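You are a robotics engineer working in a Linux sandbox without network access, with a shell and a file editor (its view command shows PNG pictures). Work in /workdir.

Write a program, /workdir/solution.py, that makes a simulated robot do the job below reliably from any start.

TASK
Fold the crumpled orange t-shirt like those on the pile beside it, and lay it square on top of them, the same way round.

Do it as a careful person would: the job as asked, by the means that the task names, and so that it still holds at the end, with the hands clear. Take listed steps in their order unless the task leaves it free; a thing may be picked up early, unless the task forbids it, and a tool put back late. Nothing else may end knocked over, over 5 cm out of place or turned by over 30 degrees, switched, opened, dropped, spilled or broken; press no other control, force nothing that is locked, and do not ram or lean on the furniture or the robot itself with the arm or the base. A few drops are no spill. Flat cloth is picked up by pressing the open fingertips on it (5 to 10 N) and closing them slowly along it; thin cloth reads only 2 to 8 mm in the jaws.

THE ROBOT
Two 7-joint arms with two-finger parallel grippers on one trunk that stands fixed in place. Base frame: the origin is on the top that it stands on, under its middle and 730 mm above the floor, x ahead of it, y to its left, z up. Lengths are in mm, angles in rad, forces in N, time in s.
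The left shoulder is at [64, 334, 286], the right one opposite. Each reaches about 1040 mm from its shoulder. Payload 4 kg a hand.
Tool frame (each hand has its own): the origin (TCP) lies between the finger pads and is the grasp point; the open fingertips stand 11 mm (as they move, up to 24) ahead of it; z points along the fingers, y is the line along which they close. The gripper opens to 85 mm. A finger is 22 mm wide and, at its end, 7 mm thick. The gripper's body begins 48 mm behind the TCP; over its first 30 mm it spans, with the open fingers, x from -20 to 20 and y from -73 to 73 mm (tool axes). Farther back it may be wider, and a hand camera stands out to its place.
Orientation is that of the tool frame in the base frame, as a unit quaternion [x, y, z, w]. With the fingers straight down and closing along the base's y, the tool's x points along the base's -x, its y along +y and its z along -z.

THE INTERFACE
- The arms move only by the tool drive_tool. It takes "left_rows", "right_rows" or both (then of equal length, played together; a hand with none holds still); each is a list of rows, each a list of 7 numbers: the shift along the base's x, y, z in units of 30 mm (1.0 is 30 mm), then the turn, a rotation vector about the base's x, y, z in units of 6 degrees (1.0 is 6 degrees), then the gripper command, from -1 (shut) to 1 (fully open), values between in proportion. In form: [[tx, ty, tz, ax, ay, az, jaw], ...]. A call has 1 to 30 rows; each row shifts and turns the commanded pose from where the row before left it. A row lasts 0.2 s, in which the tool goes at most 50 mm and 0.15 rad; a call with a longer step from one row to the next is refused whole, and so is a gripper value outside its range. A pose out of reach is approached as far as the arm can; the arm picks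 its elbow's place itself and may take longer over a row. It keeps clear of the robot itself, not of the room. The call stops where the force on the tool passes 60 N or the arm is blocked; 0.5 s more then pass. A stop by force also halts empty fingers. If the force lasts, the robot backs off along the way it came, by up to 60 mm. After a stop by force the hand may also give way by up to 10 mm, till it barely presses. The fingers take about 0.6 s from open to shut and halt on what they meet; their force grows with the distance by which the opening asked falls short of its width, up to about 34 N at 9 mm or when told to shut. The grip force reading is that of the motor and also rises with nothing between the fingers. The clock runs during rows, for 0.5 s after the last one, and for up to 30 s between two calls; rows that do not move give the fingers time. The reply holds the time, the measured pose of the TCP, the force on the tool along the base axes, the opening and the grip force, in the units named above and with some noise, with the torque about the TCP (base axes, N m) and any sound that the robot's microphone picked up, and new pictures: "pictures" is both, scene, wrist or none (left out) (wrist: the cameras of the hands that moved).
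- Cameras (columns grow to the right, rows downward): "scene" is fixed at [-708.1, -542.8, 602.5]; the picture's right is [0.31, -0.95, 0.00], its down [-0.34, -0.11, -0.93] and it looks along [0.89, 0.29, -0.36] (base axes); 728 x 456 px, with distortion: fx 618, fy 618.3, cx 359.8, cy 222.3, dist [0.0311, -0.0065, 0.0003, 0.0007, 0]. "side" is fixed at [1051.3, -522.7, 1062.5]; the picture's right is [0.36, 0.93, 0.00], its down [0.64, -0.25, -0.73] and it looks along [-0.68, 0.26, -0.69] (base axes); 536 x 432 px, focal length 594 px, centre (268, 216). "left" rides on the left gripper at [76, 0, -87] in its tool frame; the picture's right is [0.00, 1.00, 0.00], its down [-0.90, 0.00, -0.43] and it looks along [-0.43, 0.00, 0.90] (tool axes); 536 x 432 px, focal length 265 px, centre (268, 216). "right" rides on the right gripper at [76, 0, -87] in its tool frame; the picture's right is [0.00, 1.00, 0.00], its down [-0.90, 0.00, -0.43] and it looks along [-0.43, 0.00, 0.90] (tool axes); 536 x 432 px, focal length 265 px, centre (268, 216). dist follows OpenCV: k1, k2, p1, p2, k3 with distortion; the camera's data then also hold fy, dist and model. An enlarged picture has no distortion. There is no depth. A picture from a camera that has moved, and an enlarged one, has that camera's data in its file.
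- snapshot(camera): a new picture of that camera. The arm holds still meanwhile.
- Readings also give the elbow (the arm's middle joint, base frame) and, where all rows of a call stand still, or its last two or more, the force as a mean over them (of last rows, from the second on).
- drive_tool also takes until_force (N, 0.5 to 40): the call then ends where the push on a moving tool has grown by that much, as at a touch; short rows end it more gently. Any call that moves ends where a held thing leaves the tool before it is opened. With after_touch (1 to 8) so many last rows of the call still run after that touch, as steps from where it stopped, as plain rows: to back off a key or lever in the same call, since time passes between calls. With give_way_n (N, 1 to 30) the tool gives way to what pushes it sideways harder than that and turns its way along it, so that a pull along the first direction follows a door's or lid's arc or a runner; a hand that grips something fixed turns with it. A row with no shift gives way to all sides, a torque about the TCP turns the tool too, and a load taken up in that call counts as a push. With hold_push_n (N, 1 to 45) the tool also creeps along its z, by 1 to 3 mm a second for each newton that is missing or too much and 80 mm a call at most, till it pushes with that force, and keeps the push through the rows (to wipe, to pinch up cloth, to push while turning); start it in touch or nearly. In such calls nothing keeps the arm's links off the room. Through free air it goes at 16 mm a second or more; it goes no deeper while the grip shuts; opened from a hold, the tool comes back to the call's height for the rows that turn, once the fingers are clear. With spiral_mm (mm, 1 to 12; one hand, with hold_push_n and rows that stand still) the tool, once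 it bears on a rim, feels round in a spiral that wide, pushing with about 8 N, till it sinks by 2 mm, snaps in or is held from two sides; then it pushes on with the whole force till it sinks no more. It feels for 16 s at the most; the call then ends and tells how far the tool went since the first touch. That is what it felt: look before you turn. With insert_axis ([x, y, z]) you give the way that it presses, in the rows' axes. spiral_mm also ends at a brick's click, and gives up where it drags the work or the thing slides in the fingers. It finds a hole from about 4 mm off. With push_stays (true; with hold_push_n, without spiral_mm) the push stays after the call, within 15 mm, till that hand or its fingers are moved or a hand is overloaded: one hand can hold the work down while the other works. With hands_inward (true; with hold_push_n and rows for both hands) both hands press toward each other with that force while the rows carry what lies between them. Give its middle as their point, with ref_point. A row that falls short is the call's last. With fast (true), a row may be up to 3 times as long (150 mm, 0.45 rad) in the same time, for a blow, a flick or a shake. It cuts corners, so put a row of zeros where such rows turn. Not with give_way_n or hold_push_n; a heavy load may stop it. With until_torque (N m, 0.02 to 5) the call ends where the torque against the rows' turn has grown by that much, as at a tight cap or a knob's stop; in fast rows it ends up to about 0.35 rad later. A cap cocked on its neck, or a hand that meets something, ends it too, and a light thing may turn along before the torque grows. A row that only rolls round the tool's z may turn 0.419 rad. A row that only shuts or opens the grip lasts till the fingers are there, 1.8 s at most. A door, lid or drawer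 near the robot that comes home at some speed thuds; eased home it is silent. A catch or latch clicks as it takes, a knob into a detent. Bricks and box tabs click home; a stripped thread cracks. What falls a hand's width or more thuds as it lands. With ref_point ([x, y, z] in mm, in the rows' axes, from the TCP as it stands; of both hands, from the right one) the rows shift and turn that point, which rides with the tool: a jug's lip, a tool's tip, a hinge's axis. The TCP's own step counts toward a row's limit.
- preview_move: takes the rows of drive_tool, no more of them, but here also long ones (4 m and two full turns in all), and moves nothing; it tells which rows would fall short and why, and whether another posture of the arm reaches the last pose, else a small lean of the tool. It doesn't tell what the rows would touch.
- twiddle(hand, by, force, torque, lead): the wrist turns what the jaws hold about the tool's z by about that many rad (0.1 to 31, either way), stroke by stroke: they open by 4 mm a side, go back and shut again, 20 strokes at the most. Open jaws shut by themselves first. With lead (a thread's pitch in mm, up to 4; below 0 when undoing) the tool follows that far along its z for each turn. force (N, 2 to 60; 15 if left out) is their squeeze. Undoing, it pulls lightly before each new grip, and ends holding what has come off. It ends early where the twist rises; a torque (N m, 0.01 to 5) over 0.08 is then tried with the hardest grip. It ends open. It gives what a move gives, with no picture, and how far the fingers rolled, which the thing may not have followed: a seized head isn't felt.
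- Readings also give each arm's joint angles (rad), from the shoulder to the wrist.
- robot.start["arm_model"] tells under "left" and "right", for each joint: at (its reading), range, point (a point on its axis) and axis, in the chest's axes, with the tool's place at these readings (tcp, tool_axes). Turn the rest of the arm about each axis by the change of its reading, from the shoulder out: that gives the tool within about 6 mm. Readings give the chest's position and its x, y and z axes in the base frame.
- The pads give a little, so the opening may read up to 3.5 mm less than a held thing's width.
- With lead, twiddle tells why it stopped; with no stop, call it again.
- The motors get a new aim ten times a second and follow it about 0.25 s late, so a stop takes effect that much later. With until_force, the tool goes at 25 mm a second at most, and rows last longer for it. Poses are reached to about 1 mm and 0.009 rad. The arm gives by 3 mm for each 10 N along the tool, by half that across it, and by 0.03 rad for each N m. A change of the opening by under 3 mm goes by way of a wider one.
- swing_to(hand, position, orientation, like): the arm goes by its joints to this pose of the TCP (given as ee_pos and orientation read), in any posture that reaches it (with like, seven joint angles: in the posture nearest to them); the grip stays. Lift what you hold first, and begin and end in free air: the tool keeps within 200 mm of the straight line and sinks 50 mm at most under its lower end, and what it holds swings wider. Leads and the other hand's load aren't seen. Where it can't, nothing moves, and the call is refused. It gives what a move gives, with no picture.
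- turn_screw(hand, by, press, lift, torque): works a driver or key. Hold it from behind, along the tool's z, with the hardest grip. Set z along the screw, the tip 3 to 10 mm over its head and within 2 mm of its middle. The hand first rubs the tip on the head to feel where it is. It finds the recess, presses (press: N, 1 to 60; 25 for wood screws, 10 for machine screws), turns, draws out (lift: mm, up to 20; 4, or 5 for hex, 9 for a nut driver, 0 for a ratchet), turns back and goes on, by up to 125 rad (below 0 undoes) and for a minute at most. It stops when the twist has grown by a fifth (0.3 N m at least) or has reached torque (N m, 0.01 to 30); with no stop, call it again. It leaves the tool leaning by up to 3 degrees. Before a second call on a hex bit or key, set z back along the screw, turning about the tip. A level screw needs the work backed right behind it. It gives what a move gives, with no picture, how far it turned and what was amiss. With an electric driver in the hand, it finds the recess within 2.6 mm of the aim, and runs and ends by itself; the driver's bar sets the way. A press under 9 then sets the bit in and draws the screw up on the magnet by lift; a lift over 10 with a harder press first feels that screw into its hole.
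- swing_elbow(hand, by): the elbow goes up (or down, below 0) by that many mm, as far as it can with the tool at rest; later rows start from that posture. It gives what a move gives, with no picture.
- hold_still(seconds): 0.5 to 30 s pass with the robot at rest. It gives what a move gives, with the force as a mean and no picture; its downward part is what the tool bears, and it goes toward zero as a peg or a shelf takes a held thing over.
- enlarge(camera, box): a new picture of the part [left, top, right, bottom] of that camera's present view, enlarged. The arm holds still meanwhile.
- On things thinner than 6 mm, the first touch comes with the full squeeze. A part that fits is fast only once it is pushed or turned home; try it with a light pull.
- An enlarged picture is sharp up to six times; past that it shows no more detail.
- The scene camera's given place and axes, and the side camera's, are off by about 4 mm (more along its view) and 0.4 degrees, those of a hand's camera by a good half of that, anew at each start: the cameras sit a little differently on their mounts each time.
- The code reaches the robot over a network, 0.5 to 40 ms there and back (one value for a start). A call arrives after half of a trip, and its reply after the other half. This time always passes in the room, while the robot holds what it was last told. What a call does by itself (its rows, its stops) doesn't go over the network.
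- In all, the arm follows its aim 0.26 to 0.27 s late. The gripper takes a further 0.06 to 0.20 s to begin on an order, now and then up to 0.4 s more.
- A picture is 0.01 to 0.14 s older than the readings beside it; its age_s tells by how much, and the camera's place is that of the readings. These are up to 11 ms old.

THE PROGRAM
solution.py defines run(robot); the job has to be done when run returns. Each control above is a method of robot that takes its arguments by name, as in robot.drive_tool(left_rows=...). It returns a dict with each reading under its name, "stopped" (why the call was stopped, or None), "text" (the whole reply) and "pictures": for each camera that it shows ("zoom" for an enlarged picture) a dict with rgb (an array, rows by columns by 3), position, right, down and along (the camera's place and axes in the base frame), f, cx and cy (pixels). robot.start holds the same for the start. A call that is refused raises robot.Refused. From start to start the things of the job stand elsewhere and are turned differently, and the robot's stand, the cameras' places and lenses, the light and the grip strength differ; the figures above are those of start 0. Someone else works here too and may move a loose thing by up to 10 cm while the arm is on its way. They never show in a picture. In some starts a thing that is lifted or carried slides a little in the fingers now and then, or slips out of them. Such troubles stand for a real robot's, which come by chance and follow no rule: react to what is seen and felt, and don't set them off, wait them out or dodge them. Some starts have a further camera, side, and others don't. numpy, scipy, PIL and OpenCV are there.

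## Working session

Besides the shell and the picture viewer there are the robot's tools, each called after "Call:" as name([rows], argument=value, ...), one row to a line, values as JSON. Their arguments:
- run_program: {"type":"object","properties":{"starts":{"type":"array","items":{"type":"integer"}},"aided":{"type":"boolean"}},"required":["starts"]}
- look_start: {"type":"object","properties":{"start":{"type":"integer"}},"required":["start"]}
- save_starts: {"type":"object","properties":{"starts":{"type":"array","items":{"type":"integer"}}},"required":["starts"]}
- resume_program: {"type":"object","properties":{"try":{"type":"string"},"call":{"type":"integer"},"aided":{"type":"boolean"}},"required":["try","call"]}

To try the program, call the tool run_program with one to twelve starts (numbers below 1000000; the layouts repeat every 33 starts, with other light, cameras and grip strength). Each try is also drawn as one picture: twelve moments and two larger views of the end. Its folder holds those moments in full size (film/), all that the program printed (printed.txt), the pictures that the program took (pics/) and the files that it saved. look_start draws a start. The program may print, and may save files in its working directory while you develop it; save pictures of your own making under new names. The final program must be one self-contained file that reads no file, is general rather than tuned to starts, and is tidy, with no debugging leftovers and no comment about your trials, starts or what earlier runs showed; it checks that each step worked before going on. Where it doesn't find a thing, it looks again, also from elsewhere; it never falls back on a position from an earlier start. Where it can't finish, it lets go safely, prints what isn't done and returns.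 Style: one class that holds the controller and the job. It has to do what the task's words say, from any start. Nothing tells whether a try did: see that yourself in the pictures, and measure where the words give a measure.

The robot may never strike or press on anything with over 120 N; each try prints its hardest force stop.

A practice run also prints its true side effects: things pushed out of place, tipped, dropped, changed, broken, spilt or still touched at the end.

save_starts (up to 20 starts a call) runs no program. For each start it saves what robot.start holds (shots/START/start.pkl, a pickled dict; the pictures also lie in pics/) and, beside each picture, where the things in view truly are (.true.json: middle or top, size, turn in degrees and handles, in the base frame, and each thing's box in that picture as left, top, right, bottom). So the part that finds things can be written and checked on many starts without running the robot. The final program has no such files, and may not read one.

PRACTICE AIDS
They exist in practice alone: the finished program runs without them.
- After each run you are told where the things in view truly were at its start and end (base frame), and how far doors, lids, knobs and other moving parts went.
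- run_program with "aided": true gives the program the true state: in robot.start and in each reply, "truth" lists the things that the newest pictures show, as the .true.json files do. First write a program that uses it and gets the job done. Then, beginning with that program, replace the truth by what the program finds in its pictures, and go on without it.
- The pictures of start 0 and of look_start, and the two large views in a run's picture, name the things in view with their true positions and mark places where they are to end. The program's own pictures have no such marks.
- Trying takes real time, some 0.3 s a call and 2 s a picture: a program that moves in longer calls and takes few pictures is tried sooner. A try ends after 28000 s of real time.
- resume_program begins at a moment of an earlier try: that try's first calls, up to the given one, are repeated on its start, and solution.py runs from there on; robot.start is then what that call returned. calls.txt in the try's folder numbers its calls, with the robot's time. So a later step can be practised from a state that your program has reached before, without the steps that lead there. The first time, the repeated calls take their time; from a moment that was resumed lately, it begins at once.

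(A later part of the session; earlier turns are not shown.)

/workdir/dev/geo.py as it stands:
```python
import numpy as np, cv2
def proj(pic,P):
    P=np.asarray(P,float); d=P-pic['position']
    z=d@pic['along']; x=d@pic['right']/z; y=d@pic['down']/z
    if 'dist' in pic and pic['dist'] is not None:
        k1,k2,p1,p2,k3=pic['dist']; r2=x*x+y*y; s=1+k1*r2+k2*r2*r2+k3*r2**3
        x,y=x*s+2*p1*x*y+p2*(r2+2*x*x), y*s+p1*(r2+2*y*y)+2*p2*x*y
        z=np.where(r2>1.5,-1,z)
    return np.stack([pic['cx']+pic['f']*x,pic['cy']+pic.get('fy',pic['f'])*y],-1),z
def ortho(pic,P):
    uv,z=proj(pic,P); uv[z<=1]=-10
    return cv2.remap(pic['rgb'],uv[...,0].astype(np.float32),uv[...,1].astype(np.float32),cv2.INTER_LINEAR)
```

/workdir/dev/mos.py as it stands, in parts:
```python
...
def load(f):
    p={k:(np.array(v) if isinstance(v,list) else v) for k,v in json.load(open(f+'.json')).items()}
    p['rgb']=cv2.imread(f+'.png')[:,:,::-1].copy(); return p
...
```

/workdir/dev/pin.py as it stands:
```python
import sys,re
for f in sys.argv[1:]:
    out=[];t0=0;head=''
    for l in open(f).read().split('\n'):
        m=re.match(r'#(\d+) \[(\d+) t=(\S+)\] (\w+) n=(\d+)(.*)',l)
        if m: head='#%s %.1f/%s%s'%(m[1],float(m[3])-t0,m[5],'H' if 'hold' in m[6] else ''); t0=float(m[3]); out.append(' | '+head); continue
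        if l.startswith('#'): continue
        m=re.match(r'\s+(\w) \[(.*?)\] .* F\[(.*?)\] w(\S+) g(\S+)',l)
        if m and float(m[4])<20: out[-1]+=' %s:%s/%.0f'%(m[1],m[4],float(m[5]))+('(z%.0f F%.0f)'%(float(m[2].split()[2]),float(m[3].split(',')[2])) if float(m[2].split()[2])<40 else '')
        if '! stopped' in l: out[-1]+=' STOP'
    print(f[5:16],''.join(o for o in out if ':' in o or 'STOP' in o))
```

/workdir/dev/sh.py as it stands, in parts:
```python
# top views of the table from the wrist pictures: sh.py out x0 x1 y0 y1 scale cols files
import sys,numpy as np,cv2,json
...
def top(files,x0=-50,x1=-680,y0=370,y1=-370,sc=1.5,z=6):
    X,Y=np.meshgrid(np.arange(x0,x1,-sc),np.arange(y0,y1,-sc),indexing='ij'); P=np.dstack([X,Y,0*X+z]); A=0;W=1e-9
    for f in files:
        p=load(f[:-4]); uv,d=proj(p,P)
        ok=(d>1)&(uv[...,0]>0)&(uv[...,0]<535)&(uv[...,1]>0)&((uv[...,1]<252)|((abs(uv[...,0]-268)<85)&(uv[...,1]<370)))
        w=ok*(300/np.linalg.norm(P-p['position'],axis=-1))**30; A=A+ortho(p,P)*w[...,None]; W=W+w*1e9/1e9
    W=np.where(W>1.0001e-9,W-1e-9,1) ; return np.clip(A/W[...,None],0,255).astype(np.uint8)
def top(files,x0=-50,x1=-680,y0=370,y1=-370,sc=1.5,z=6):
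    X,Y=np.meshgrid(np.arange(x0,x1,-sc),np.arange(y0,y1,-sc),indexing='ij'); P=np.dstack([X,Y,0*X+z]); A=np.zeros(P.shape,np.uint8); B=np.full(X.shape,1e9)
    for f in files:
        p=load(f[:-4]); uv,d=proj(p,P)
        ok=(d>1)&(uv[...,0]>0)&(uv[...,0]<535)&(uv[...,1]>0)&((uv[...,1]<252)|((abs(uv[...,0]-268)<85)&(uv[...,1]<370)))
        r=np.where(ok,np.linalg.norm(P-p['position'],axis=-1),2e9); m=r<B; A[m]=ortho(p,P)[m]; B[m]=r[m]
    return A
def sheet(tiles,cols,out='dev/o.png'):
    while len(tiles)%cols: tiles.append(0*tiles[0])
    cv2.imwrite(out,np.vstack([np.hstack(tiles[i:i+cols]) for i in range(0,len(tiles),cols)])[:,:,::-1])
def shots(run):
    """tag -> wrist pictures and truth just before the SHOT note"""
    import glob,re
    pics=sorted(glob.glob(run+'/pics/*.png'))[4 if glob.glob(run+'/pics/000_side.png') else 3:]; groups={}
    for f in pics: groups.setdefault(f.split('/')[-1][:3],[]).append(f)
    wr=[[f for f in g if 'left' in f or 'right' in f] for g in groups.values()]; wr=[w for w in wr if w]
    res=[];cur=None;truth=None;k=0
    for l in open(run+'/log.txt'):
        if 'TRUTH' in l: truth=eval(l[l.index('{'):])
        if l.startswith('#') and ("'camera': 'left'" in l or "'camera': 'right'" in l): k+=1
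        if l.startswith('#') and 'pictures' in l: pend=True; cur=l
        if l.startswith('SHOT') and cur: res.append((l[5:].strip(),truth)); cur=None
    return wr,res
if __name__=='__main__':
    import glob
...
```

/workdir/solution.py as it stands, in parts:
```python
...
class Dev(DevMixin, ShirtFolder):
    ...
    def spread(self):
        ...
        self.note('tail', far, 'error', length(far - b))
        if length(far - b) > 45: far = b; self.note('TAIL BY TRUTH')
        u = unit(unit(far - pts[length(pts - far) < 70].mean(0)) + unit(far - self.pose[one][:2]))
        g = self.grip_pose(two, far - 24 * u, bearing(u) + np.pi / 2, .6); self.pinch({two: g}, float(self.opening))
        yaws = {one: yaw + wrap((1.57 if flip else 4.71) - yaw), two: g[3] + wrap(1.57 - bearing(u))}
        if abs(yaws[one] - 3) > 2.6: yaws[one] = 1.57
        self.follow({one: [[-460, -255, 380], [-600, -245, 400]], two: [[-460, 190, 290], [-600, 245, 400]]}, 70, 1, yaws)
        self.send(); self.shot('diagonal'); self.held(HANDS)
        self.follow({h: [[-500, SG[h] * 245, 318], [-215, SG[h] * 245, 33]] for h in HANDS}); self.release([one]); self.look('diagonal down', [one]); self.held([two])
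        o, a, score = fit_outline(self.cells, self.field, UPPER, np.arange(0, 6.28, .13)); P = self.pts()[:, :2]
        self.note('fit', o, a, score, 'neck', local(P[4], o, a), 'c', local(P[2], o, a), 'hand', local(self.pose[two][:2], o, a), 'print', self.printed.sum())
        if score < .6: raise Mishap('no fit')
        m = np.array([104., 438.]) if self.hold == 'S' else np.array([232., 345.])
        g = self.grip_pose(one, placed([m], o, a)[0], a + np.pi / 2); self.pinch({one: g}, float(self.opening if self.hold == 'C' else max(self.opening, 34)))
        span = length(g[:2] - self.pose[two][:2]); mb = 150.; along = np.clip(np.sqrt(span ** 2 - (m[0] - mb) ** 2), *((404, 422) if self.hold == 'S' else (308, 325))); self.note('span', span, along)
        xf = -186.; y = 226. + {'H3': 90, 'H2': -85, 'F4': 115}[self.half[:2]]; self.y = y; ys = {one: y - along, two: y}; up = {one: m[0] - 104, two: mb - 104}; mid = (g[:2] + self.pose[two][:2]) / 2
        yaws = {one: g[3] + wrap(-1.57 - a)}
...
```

```bash
cd /workdir && cp solution.py dev/sol010.py && python3 dev/pin.py runs/010*/log.txt | cut -c1-900; cat > dev/st.py <<'E'
# st.py RUNGLOB tags cols scale : top views of the wrist pictures taken before each SHOT tag
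import sys,glob,re; sys.path.insert(0,'dev')
import numpy as np,cv2
from sh import top,sheet
def stages(run):
    groups={}
    for f in sorted(glob.glob(run+'/pics/*.png')):
        if '/000_' not in f and ('left' in f or 'right' in f): groups.setdefault(f.split('/')[-1][:3],[]).append(f)
    wr=list(groups.values()); k=-1; res={}; new=False; truth=None
    for l in open(run+'/log.txt'):
        if 'TRUTH {' in l: truth=eval(l[l.index('{'):])
        if l.startswith('#') and ("'camera': 'left'" in l or "'camera': 'right'" in l or 'pictures' in l): k+=1; new=True
        if l.startswith('SHOT') and new: res[l[5:].rsplit(' ',1)[0]]=(wr[k],truth); new=False
    return res
if __name__=='__main__':
    tiles=[]
    runs=[r for g in sys.argv[1].split(',') for r in sorted(glob.glob(g))]
    for run in runs:
        S=stages(run)
        for tag in sys.argv[2].split(','):
            if tag not in S: continue
            f=S[tag][0]
            if tag=='trail': f=f[:1]
            if tag=='diagonal down': f=f[1:]
            a=top(f,x0=-110,x1=-650,y0=400,y1=-370,sc=float(sys.argv[4])); cv2.putText(a,run[9:]+' '+tag,(4,16),0,.55,(0,255,0),1); tiles.append(a)
    sheet(tiles,int(sys.argv[3]))
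E
python3 dev/st.py 'runs/010*' 'trail,diagonal down' 6 2.4
```

```text
010_start10  | #6 10.7/18 r:4.5/4(z26 F10) | #7 2.8/11 r:4.5/2 | #8 6.7/0 r:4.5/3 | #11 5.8/26 r:4.5/2 | #14 4.1/14 l:6.1/13(z32 F18) r:4.5/3 | #15 2.0/10 l:3.4/22 r:0.0/18 STOP
010_start12  | #6 4.9/19 r:2.9/45(z26 F9) | #7 2.8/11 r:2.9/45 | #8 6.1/0 r:2.9/45 | #11 6.0/27 r:2.9/44 | #14 8.3/14 l:2.5/19(z27 F11) r:2.9/45 | #15 2.6/9 l:1.9/18 r:2.9/45 | #18 6.2/23 l:1.9/18(z31 F3) | #21 4.9/14 l:1.9/18(z31 F4) r:3.1/44(z26 F8) | #22 3.0/11 l:1.9/18 r:3.1/43 | #29 5.1/14 l:2.4/45(z28 F11) r:2.9/37(z26 F6) | #33 4.5/13 l:4.9/45(z26 F12) | #37 3.2/13 l:3.9/45(z28 F17) | #38 1.8/6 l:4.0/45 | #41 2.0/7 l:4.0/45 | #42 6.4/0 l:4.0/44 | #43 1.3/4 l:4.0/44
010_start14  | #6 5.8/20 r:2.8/40(z26 F12) | #7 2.9/11 r:2.8/40 | #8 6.4/0 r:2.8/40 | #11 5.8/26 r:2.8/40 | #14 4.7/16 l:3.2/40(z29 F13) r:2.8/40 | #15 2.4/9 l:2.6/40 r:2.8/40 | #18 6.5/23 l:2.6/40(z35 F1) | #21 10.0/17 l:2.6/40(z35 F1) r:2.8/11(z27 F9) | #22 3.2/11 l:2.6/40 r:2.8/10 | #29 5.4/17 l:2.8/40(z29 F16) r:2.4/13(z27 F7) | #30 2.9/23 l:2.6/39(z37 F1) r:2.4/14(z37 F-0) | #33 6.3/18 l:4.2/13(z28 F20) | #37 4.1/15 l:4.7/4(z28 F18) | #38 1.9/7 l:1.6/40 | #41 2.6/6 l:1.6/40 | #42 3.8/0 l:1.6/40 | #43 1.4/4 l:1.6/40
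010_start16  | #6 9.8/18 r:4.0/9(z26 F10) | #7 2.7/11 r:4.0/9 | #8 6.2/0 r:4.0/8 | #11 5.8/26 r:4.0/8 | #14 4.4/14 l:4.6/37(z32 F15) r:4.0/8 | #15 2.6/9 l:4.0/37 r:4.0/9 | #18 6.6/23 l:4.0/37(z36 F1)
010_start20  | #6 10.1/19 r:3.9/6(z26 F10) | #7 2.8/11 r:3.9/5 | #8 6.2/0 r:3.9/5 | #11 5.8/26 r:3.9/5 | #14 9.7/16 l:6.3/8(z30 F13) r:3.9/5 | #15 2.2/10 l:0.1/19 r:3.9/5 STOP
010_start28  | #6 5.0/18 r:3.3/27(z26 F10) | #7 2.7/11 r:3.3/26 | #8 6.4/0 r:3.3/27 | #11 5.8/26 r:3.3/27 | #14 8.3/14 l:2.3/6(z26 F10) r:3.3/26 | #15 3.2/11 l:2.3/6 r:3.3/27 | #18 6.2/23 l:2.3/6(z33 F0) | #21 8.4/14 l:2.3/6(z33 F1) r:5.5/3(z26 F9) | #22 3.1/11 l:2.3/5 r:3.1/27 | #29 5.3/15 l:2.6/27(z26 F8) r:3.6/6(z26 F6) | #30 4.9/24 l:2.2/27 r:3.6/6(z36 F1) | #33 5.1/16 l:5.3/4(z26 F7) | #37 5.9/13 l:4.3/27(z27 F8) | #38 1.7/6 l:4.3/27 | #41 1.9/6 l:4.3/27
010_start31  | #6 6.3/22 r:3.1/20(z26 F12) | #7 2.8/11 r:3.1/20 | #8 6.0/0 r:3.1/20 | #11 5.9/26 r:3.1/20 | #14 5.3/16 l:2.5/28(z27 F10) r:3.1/20 | #15 2.9/11 l:2.5/27 r:3.1/19 | #18 6.2/23 l:2.5/27(z34 F0) | #21 4.2/16 l:2.5/28(z34 F0) r:3.5/28(z26 F8) | #22 3.4/11 l:2.5/28 r:3.5/28 | #29 5.5/16 l:3.8/27(z27 F11) r:3.9/3(z26 F7) | #33 4.9/15 r:5.7/18(z28 F20) | #37 5.9/21 l:3.9/28(z28 F10) | #38 2.0/7 l:3.7/27 | #41 2.1/7 l:3.7/28 | #42 5.7/0 l:3.7/28 | #43 1.5/4 l:3.7/28
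010_start32  | #6 10.6/19 r:3.9/5(z26 F10) | #7 2.8/11 r:3.9/5 | #8 6.3/0 r:3.9/5 | #11 5.8/26 r:3.9/5 | #14 9.1/14 l:2.8/8(z26 F10) r:3.9/5 | #15 3.0/11 l:2.6/8 r:3.9/4 | #18 6.4/23 l:2.6/7(z32 F-0) | #21 9.7/15 l:2.6/8(z32 F0) r:0.6/1(z26 F8) | #22 4.3/11 l:2.6/8(z32 F0) r:0.0/30(z26 F7)
010_start4/  | #6 5.8/19 r:2.6/41(z26 F12) | #7 2.8/11 r:2.6/40 | #8 6.5/0 r:2.6/41 | #11 5.9/26 r:2.6/41 | #14 9.2/14 l:4.0/5(z27 F8) r:2.6/41 | #15 2.7/10 l:2.3/41 r:2.6/40 | #18 6.5/23 l:2.3/40(z33 F0) | #21 9.2/14 l:2.3/41(z33 F-0) r:3.7/11(z26 F8) | #22 3.2/11 l:2.3/41 r:3.3/9 | #29 6.0/14 l:5.6/5(z26 F8) r:2.7/17(z26 F7) | #33 4.0/13 l:2.8/41(z26 F10) | #37 3.3/13 l:5.7/4(z28 F11) | #38 1.7/6 l:3.4/40 | #41 2.2/7 l:3.4/41 | #42 5.6/0 l:3.4/40 | #43 1.4/4 l:3.4/41
010_start5/  | #6 5.0/17 r:3.3/35(z26 F10) | #7 2.8/11 r:3.3/35 | #8 6.3/0 r:3.3/35 | #11 6.1/26 r:3.3/35 | #14 4.9/14 l:2.3/35(z28 F10) r:3.3/35 | #15 2.6/10 l:2.3/35 r:3.0/35 | #18 6.2/23 l:2.3/35(z35 F0) | #21 4.8/15 l:2.3/34(z35 F1) r:3.1/29(z26 F9) | #22 3.2/11 l:2.3/35 r:2.8/29 | #29 5.5/15 l:5.4/5(z26 F10) r:2.7/35(z26 F8) | #30 3.6/22 l:3.1/35 r:2.7/35 | #37 5.0/13 l:5.0/11(z26 F11) | #38 2.0/7 l:3.9/35 | #41 2.3/6 l:3.9/34
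010_start8/  | #6 5.2/19 r:3.0/28(z26 F12) | #7 2.8/11 r:3.0/28 | #8 6.1/0 r:3.0/29 | #11 5.9/26 r:3.0/28 | #14 8.9/16 l:6.0/4(z27 F13) r:3.0/28 | #15 2.7/10 l:2.5/28 r:3.0/28 | #18 6.3/23 l:2.5/28(z35 F1) | #21 5.0/16 l:2.5/28(z34 F0) r:3.2/26(z26 F10) | #22 3.0/11 l:2.5/28 r:3.2/27 | #29 5.1/16 l:2.7/6(z26 F9) r:1.5/28(z26 F9) | #30 3.6/15 l:2.7/5(z26 F8) r:3.4/28(z26 F10) | #34 3.8/15 r:2.4/27(z26 F13) | #38 5.0/20 l:5.0/13(z32 F19) | #39 1.7/6 l:4.3/28 | #42 1.8/6 l:4.2/28 | #43 5.8/0 l:3.9/28 | #44 1.3/4 l:3.9/27
010_start9/  | #6 8.6/13 r:4.1/10(z26 F11) | #7 2.8/11 r:3.8/10 | #8 5.4/0 r:3.8/9 | #11 5.8/26 r:3.8/10 | #14 9.3/14 l:3.3/4(z27 F10) r:3.8/9 | #15 2.7/9 l:1.9/26 r:3.8/9 | #18 6.6/23 l:1.9/27(z37 F0) | #21 9.2/15 l:1.9/27(z36 F1) r:3.5/9(z26 F9) | #22 3.6/11 l:1.9/27 r:3.5/8 | #29 4.9/14 l:3.2/5(z26 F8) r:2.0/26(z26 F9) | #33 5.3/13 r:4.7/27(z27 F17) | #37 5.6/20 l:6.8/12(z30 F11) | #38 1.8/6 l:6.2/10 | #41 2.5/7 l:4.6/27 | #42 2.7/0 l:4.6/27 | #43 1.4/4 l:4.6/27
```

View /workdir/dev/o.png

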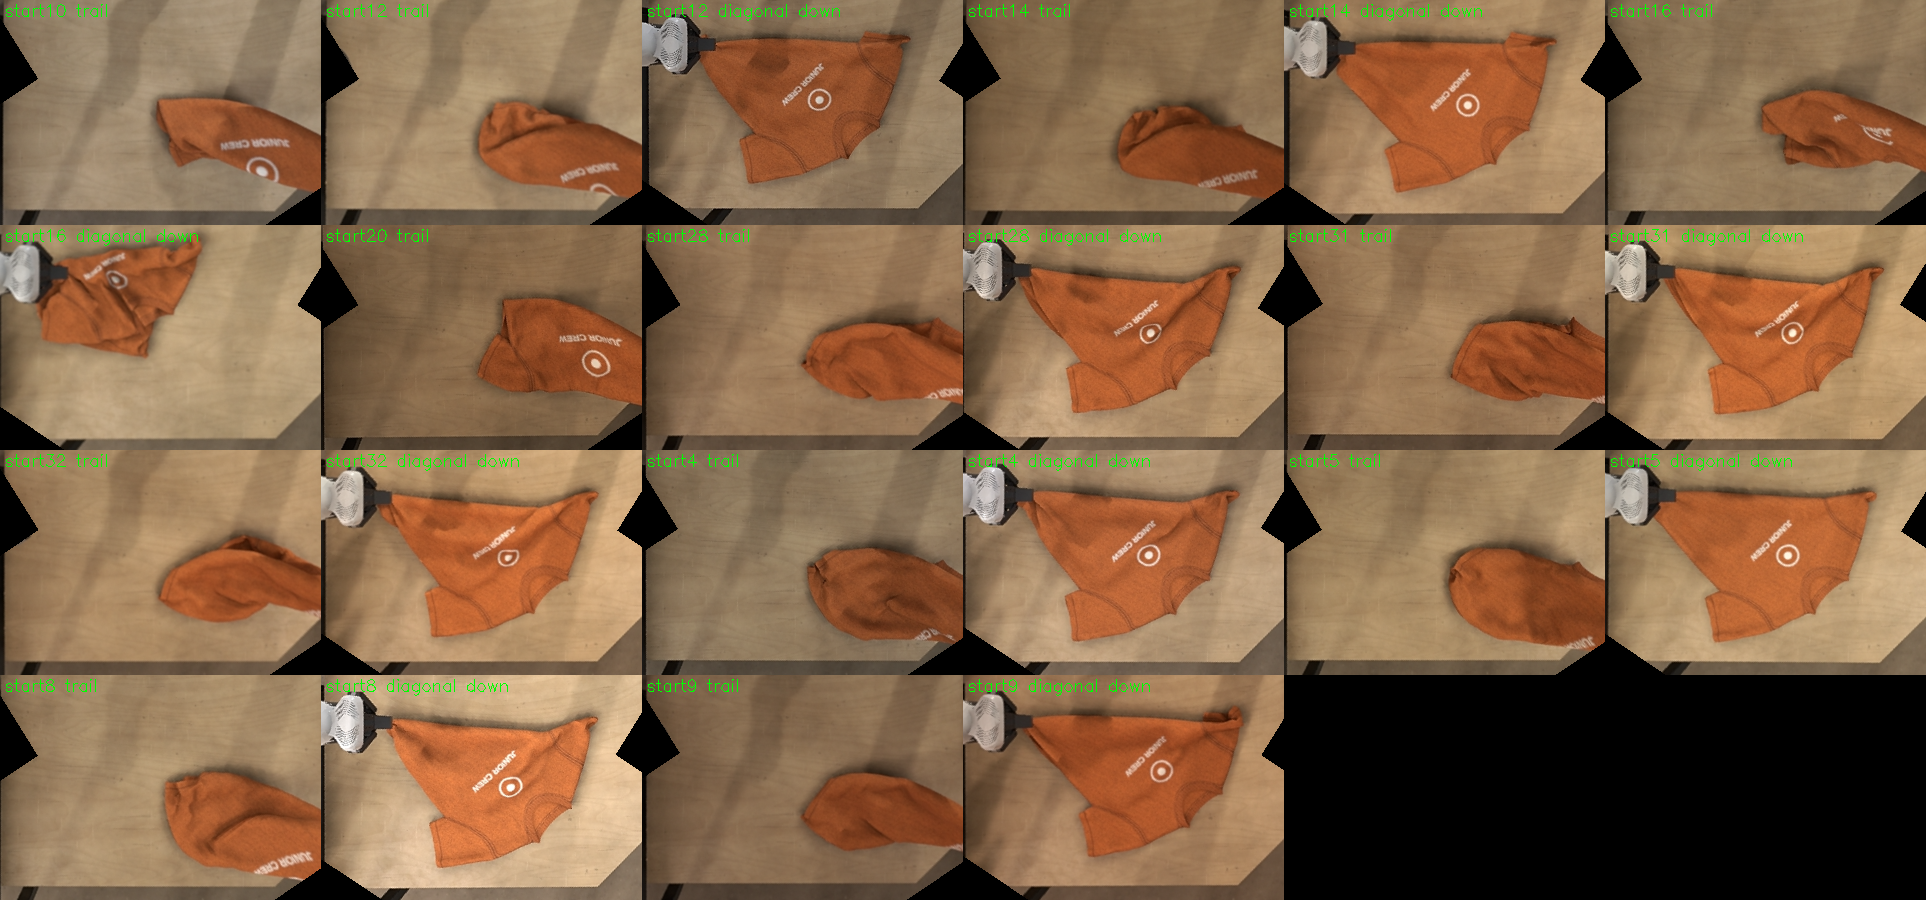

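```bash
cd /workdir && python3 dev/st.py 'runs/010_start[4589],runs/010_start12,runs/010_start14,runs/010_start28,runs/010_start31' 'flat,strip,packet' 6 2.3; grep -E '^(fit|span|first|edges|strip|packet|tail|MISS|MISH)' runs/010_start{4,5,8,9,12,14,28,31}/log.txt | sed 's/np.float64//g; s/runs.010_start//; s/.log.txt//' | sed -E 's/([0-9])\.[0-9]{3,}/\1/g' | cut -c1-170
```

```text
4:tail [-392.5    2.5] error 6
4:fit [-126.96  195.52] -2 0 neck [ -5.06 467.84] c [257.28 358.64] hand [97.42 26.63] print 502
4:span 411 408
4:fit [-271.29  352.82] -1 0 truth [[158.74   1.89]
4:first fold [(-70), (-84), (-87), (-89)]
4:edges {'left': (26), 'right': 335.0} {'left': (166), 'right': (267)}
4:strip [((126), (-70)), ((128), (-86)), ((117), (-87)), ((120), (-86))] -0 470
4:packet [(240), (240), (246)] ((132), (-90)) length 232
5:tail [-440.    5.] error 47
5:fit [-131.14  207.53] -2 0 neck [ -4.08 469.37] c [256.08 359.08] hand [86.64 30.48] print 539
5:span 407 405
5:fit [-263.06  358.41] -1 0 truth [[145.94  -1.33]
5:first fold [(-85), (-90), (-86), (-83)]
5:edges {'left': (18), 'right': 335.0} {'left': (161), 'right': (271)}
5:MISHAP an arm fell short of its aim
5:strip [((0.0), (-0.0)), ((0.0), (-0.0)), ((126), (-91)), ((81), (-33))] 200.0 343
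5:MISHAP an arm fell short of its aim
5:packet [(-4), (15), (11)] ((164), (-83)) length 450
8:tail [-370.     2.5] error 11
8:fit [-132.25  181.47] -2 0 neck [ -2.45 468.3 ] c [256.86 353.1 ] hand [103.54  12.77] print 534
8:span 425 422.0
8:fit [-225.06  153.2 ] -1 0 truth [[199.47  71.25]
8:first fold [(-87), (-97), (-104), (-109)]
8:edges {'left': (74), 'right': 335.0} {'left': (207), 'right': (232)}
8:MISSED ['right']
8:strip [((87), (-109)), ((102), (-112)), ((82), (-109)), ((85), (-109))] 22 462
8:packet [(242), (235), (219)] ((82), (-117)) length 242
9:tail [-455.    17.5] error 8
9:fit [-108.43  172.57] -2 0 neck [ -3.56 470.72] c [257.23 359.84] hand [127.33  19.75] print 372
9:span 418 416
9:fit [-323.79  153.27] -1 0 truth [[128.24  12.15]
9:first fold [(-119), (-116), (-105), (-97)]
9:edges {'left': (32), 'right': 335.0} {'left': (165), 'right': (243)}
9:strip [((96), (-121)), ((116), (-122)), ((96), (-120)), ((90), (-120))] 2 464
9:packet [(235), (236), (242)] ((112), (-125)) length 229
12:tail [-470.    22.5] error 103
12:fit [-108.71  204.55] -2 0 neck [  4.5  475.78] c [263.54 360.34] hand [103.66  46.77] print 487
12:span 391 404.0
12:fit [-215.24  359.28] -1 0 truth [[210.81  68.19]
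12:first fold [(-72), (-84), (-109), (-119)]
12:edges {'left': (54), 'right': 335.0} {'left': (180), 'right': (185)}
12:strip [((120), (-84)), ((125), (-92)), ((82), (-117)), ((72), (-127))] 7 442
12:packet [(250), (247), (244)] ((102), (-122)) length 222
14:tail [-495.    27.5] error 121
14:fit [-131.29  202.67] -2 0 neck [ -2.45 463.59] c [255.39 353.21] hand [89.75 27.28] print 486
14:span 348 325.0
14:fit [-214.01  363.68] -1 0 truth [[181.24  74.58]
14:first fold [(-3), (-29), (-73), (-97)]
14:edges {'left': (75), 'right': 335.0} {'left': (191), 'right': (268)}
14:MISHAP an arm fell short of its aim
14:strip [((0.0), (-0.0)), ((0.0), (-0.0)), ((127), (-78)), ((58), (-40))] 200.0 336
14:packet [(88), (56), (59)] ((145), (-45)) length 384
28:tail [-447.5   17.5] error 9
28:fit [-119.21  184.38] -2 0 neck [ -6.76 468.18] c [253.54 358.  ] hand [110.09  27.03] print 357
28:span 411 408
28:fit [-362.51  354.14] -1 0 truth [[ 123.28   34.35]
28:first fold [(-97), (-102), (-104), (-109)]
28:edges {'left': (44), 'right': 335.0} {'left': (225), 'right': (255)}
28:MISHAP an arm fell short of its aim
28:strip [((0.0), (-0.0)), ((0.0), (-0.0)), ((100), (-112)), ((25), (-67))] 200.0 332
28:packet [(50), (52), (59)] ((107), (-104)) length 372
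31:tail [-475.    0.] error 8
31:fit [-122.12  184.21] -2 0 neck [ -6.73 463.88] c [254.35 353.14] hand [108.18  24.87] print 404
31:span 413 410
31:fit [-322.94  160.93] -1 0 truth [[111.63  20.9 ]
31:first fold [(-82), (-97), (-104), (-112)]
31:edges {'left': (42), 'right': 335.0} {'left': (182), 'right': (240)}
31:strip [((110), (-92)), ((122), (-102)), ((95), (-107)), ((100), (-112))] 4 459
31:packet [(230), (232), (232)] ((122), (-102)) length 225
```

View /workdir/dev/o.png

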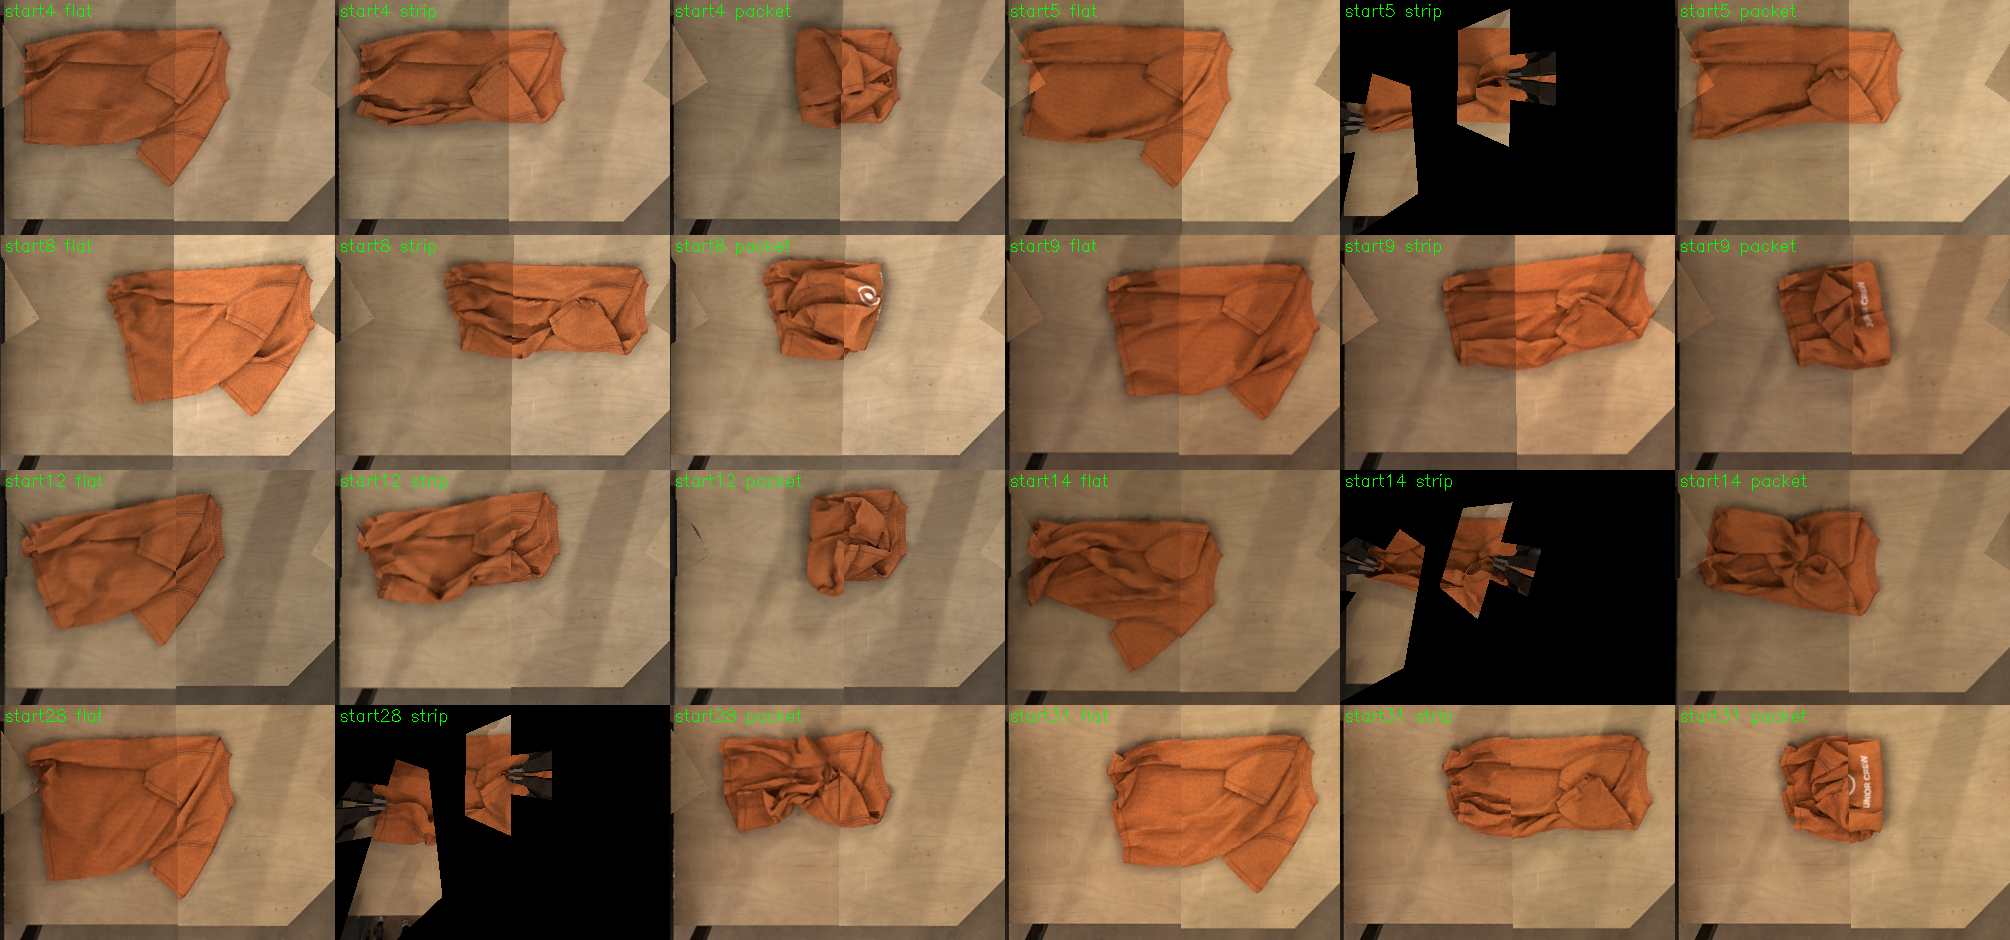

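```bash
cd /workdir && python3 - <<'E'
import sys; sys.path.insert(0,'dev')
from st import *
from mos import load
tiles=[]
for s in (4,8,9,12,31):
    S=stages(f'runs/010_start{s}')
    p=load(S['end'][0][0][:-4]); tiles.append(cv2.resize(p['rgb'][:280,110:460],(500,400),interpolation=cv2.INTER_CUBIC))
    f=S['hanging packet'][0]; p=load(f[s in (4,12)][:-4]); tiles.append(cv2.resize(p['rgb'],(500,400)))
    q=sorted(glob.glob(f'runs/010_start{s}/pics/*scene.png'))
    tiles.append(cv2.resize(cv2.imread(q[-2])[:,:,::-1][0:320,0:400],(500,400))); tiles.append(cv2.resize(cv2.imread(q[-1])[:,:,::-1][120:280,90:290],(500,400),interpolation=cv2.INTER_CUBIC))
sheet(tiles,4)
E
```

```text
(no output)
```

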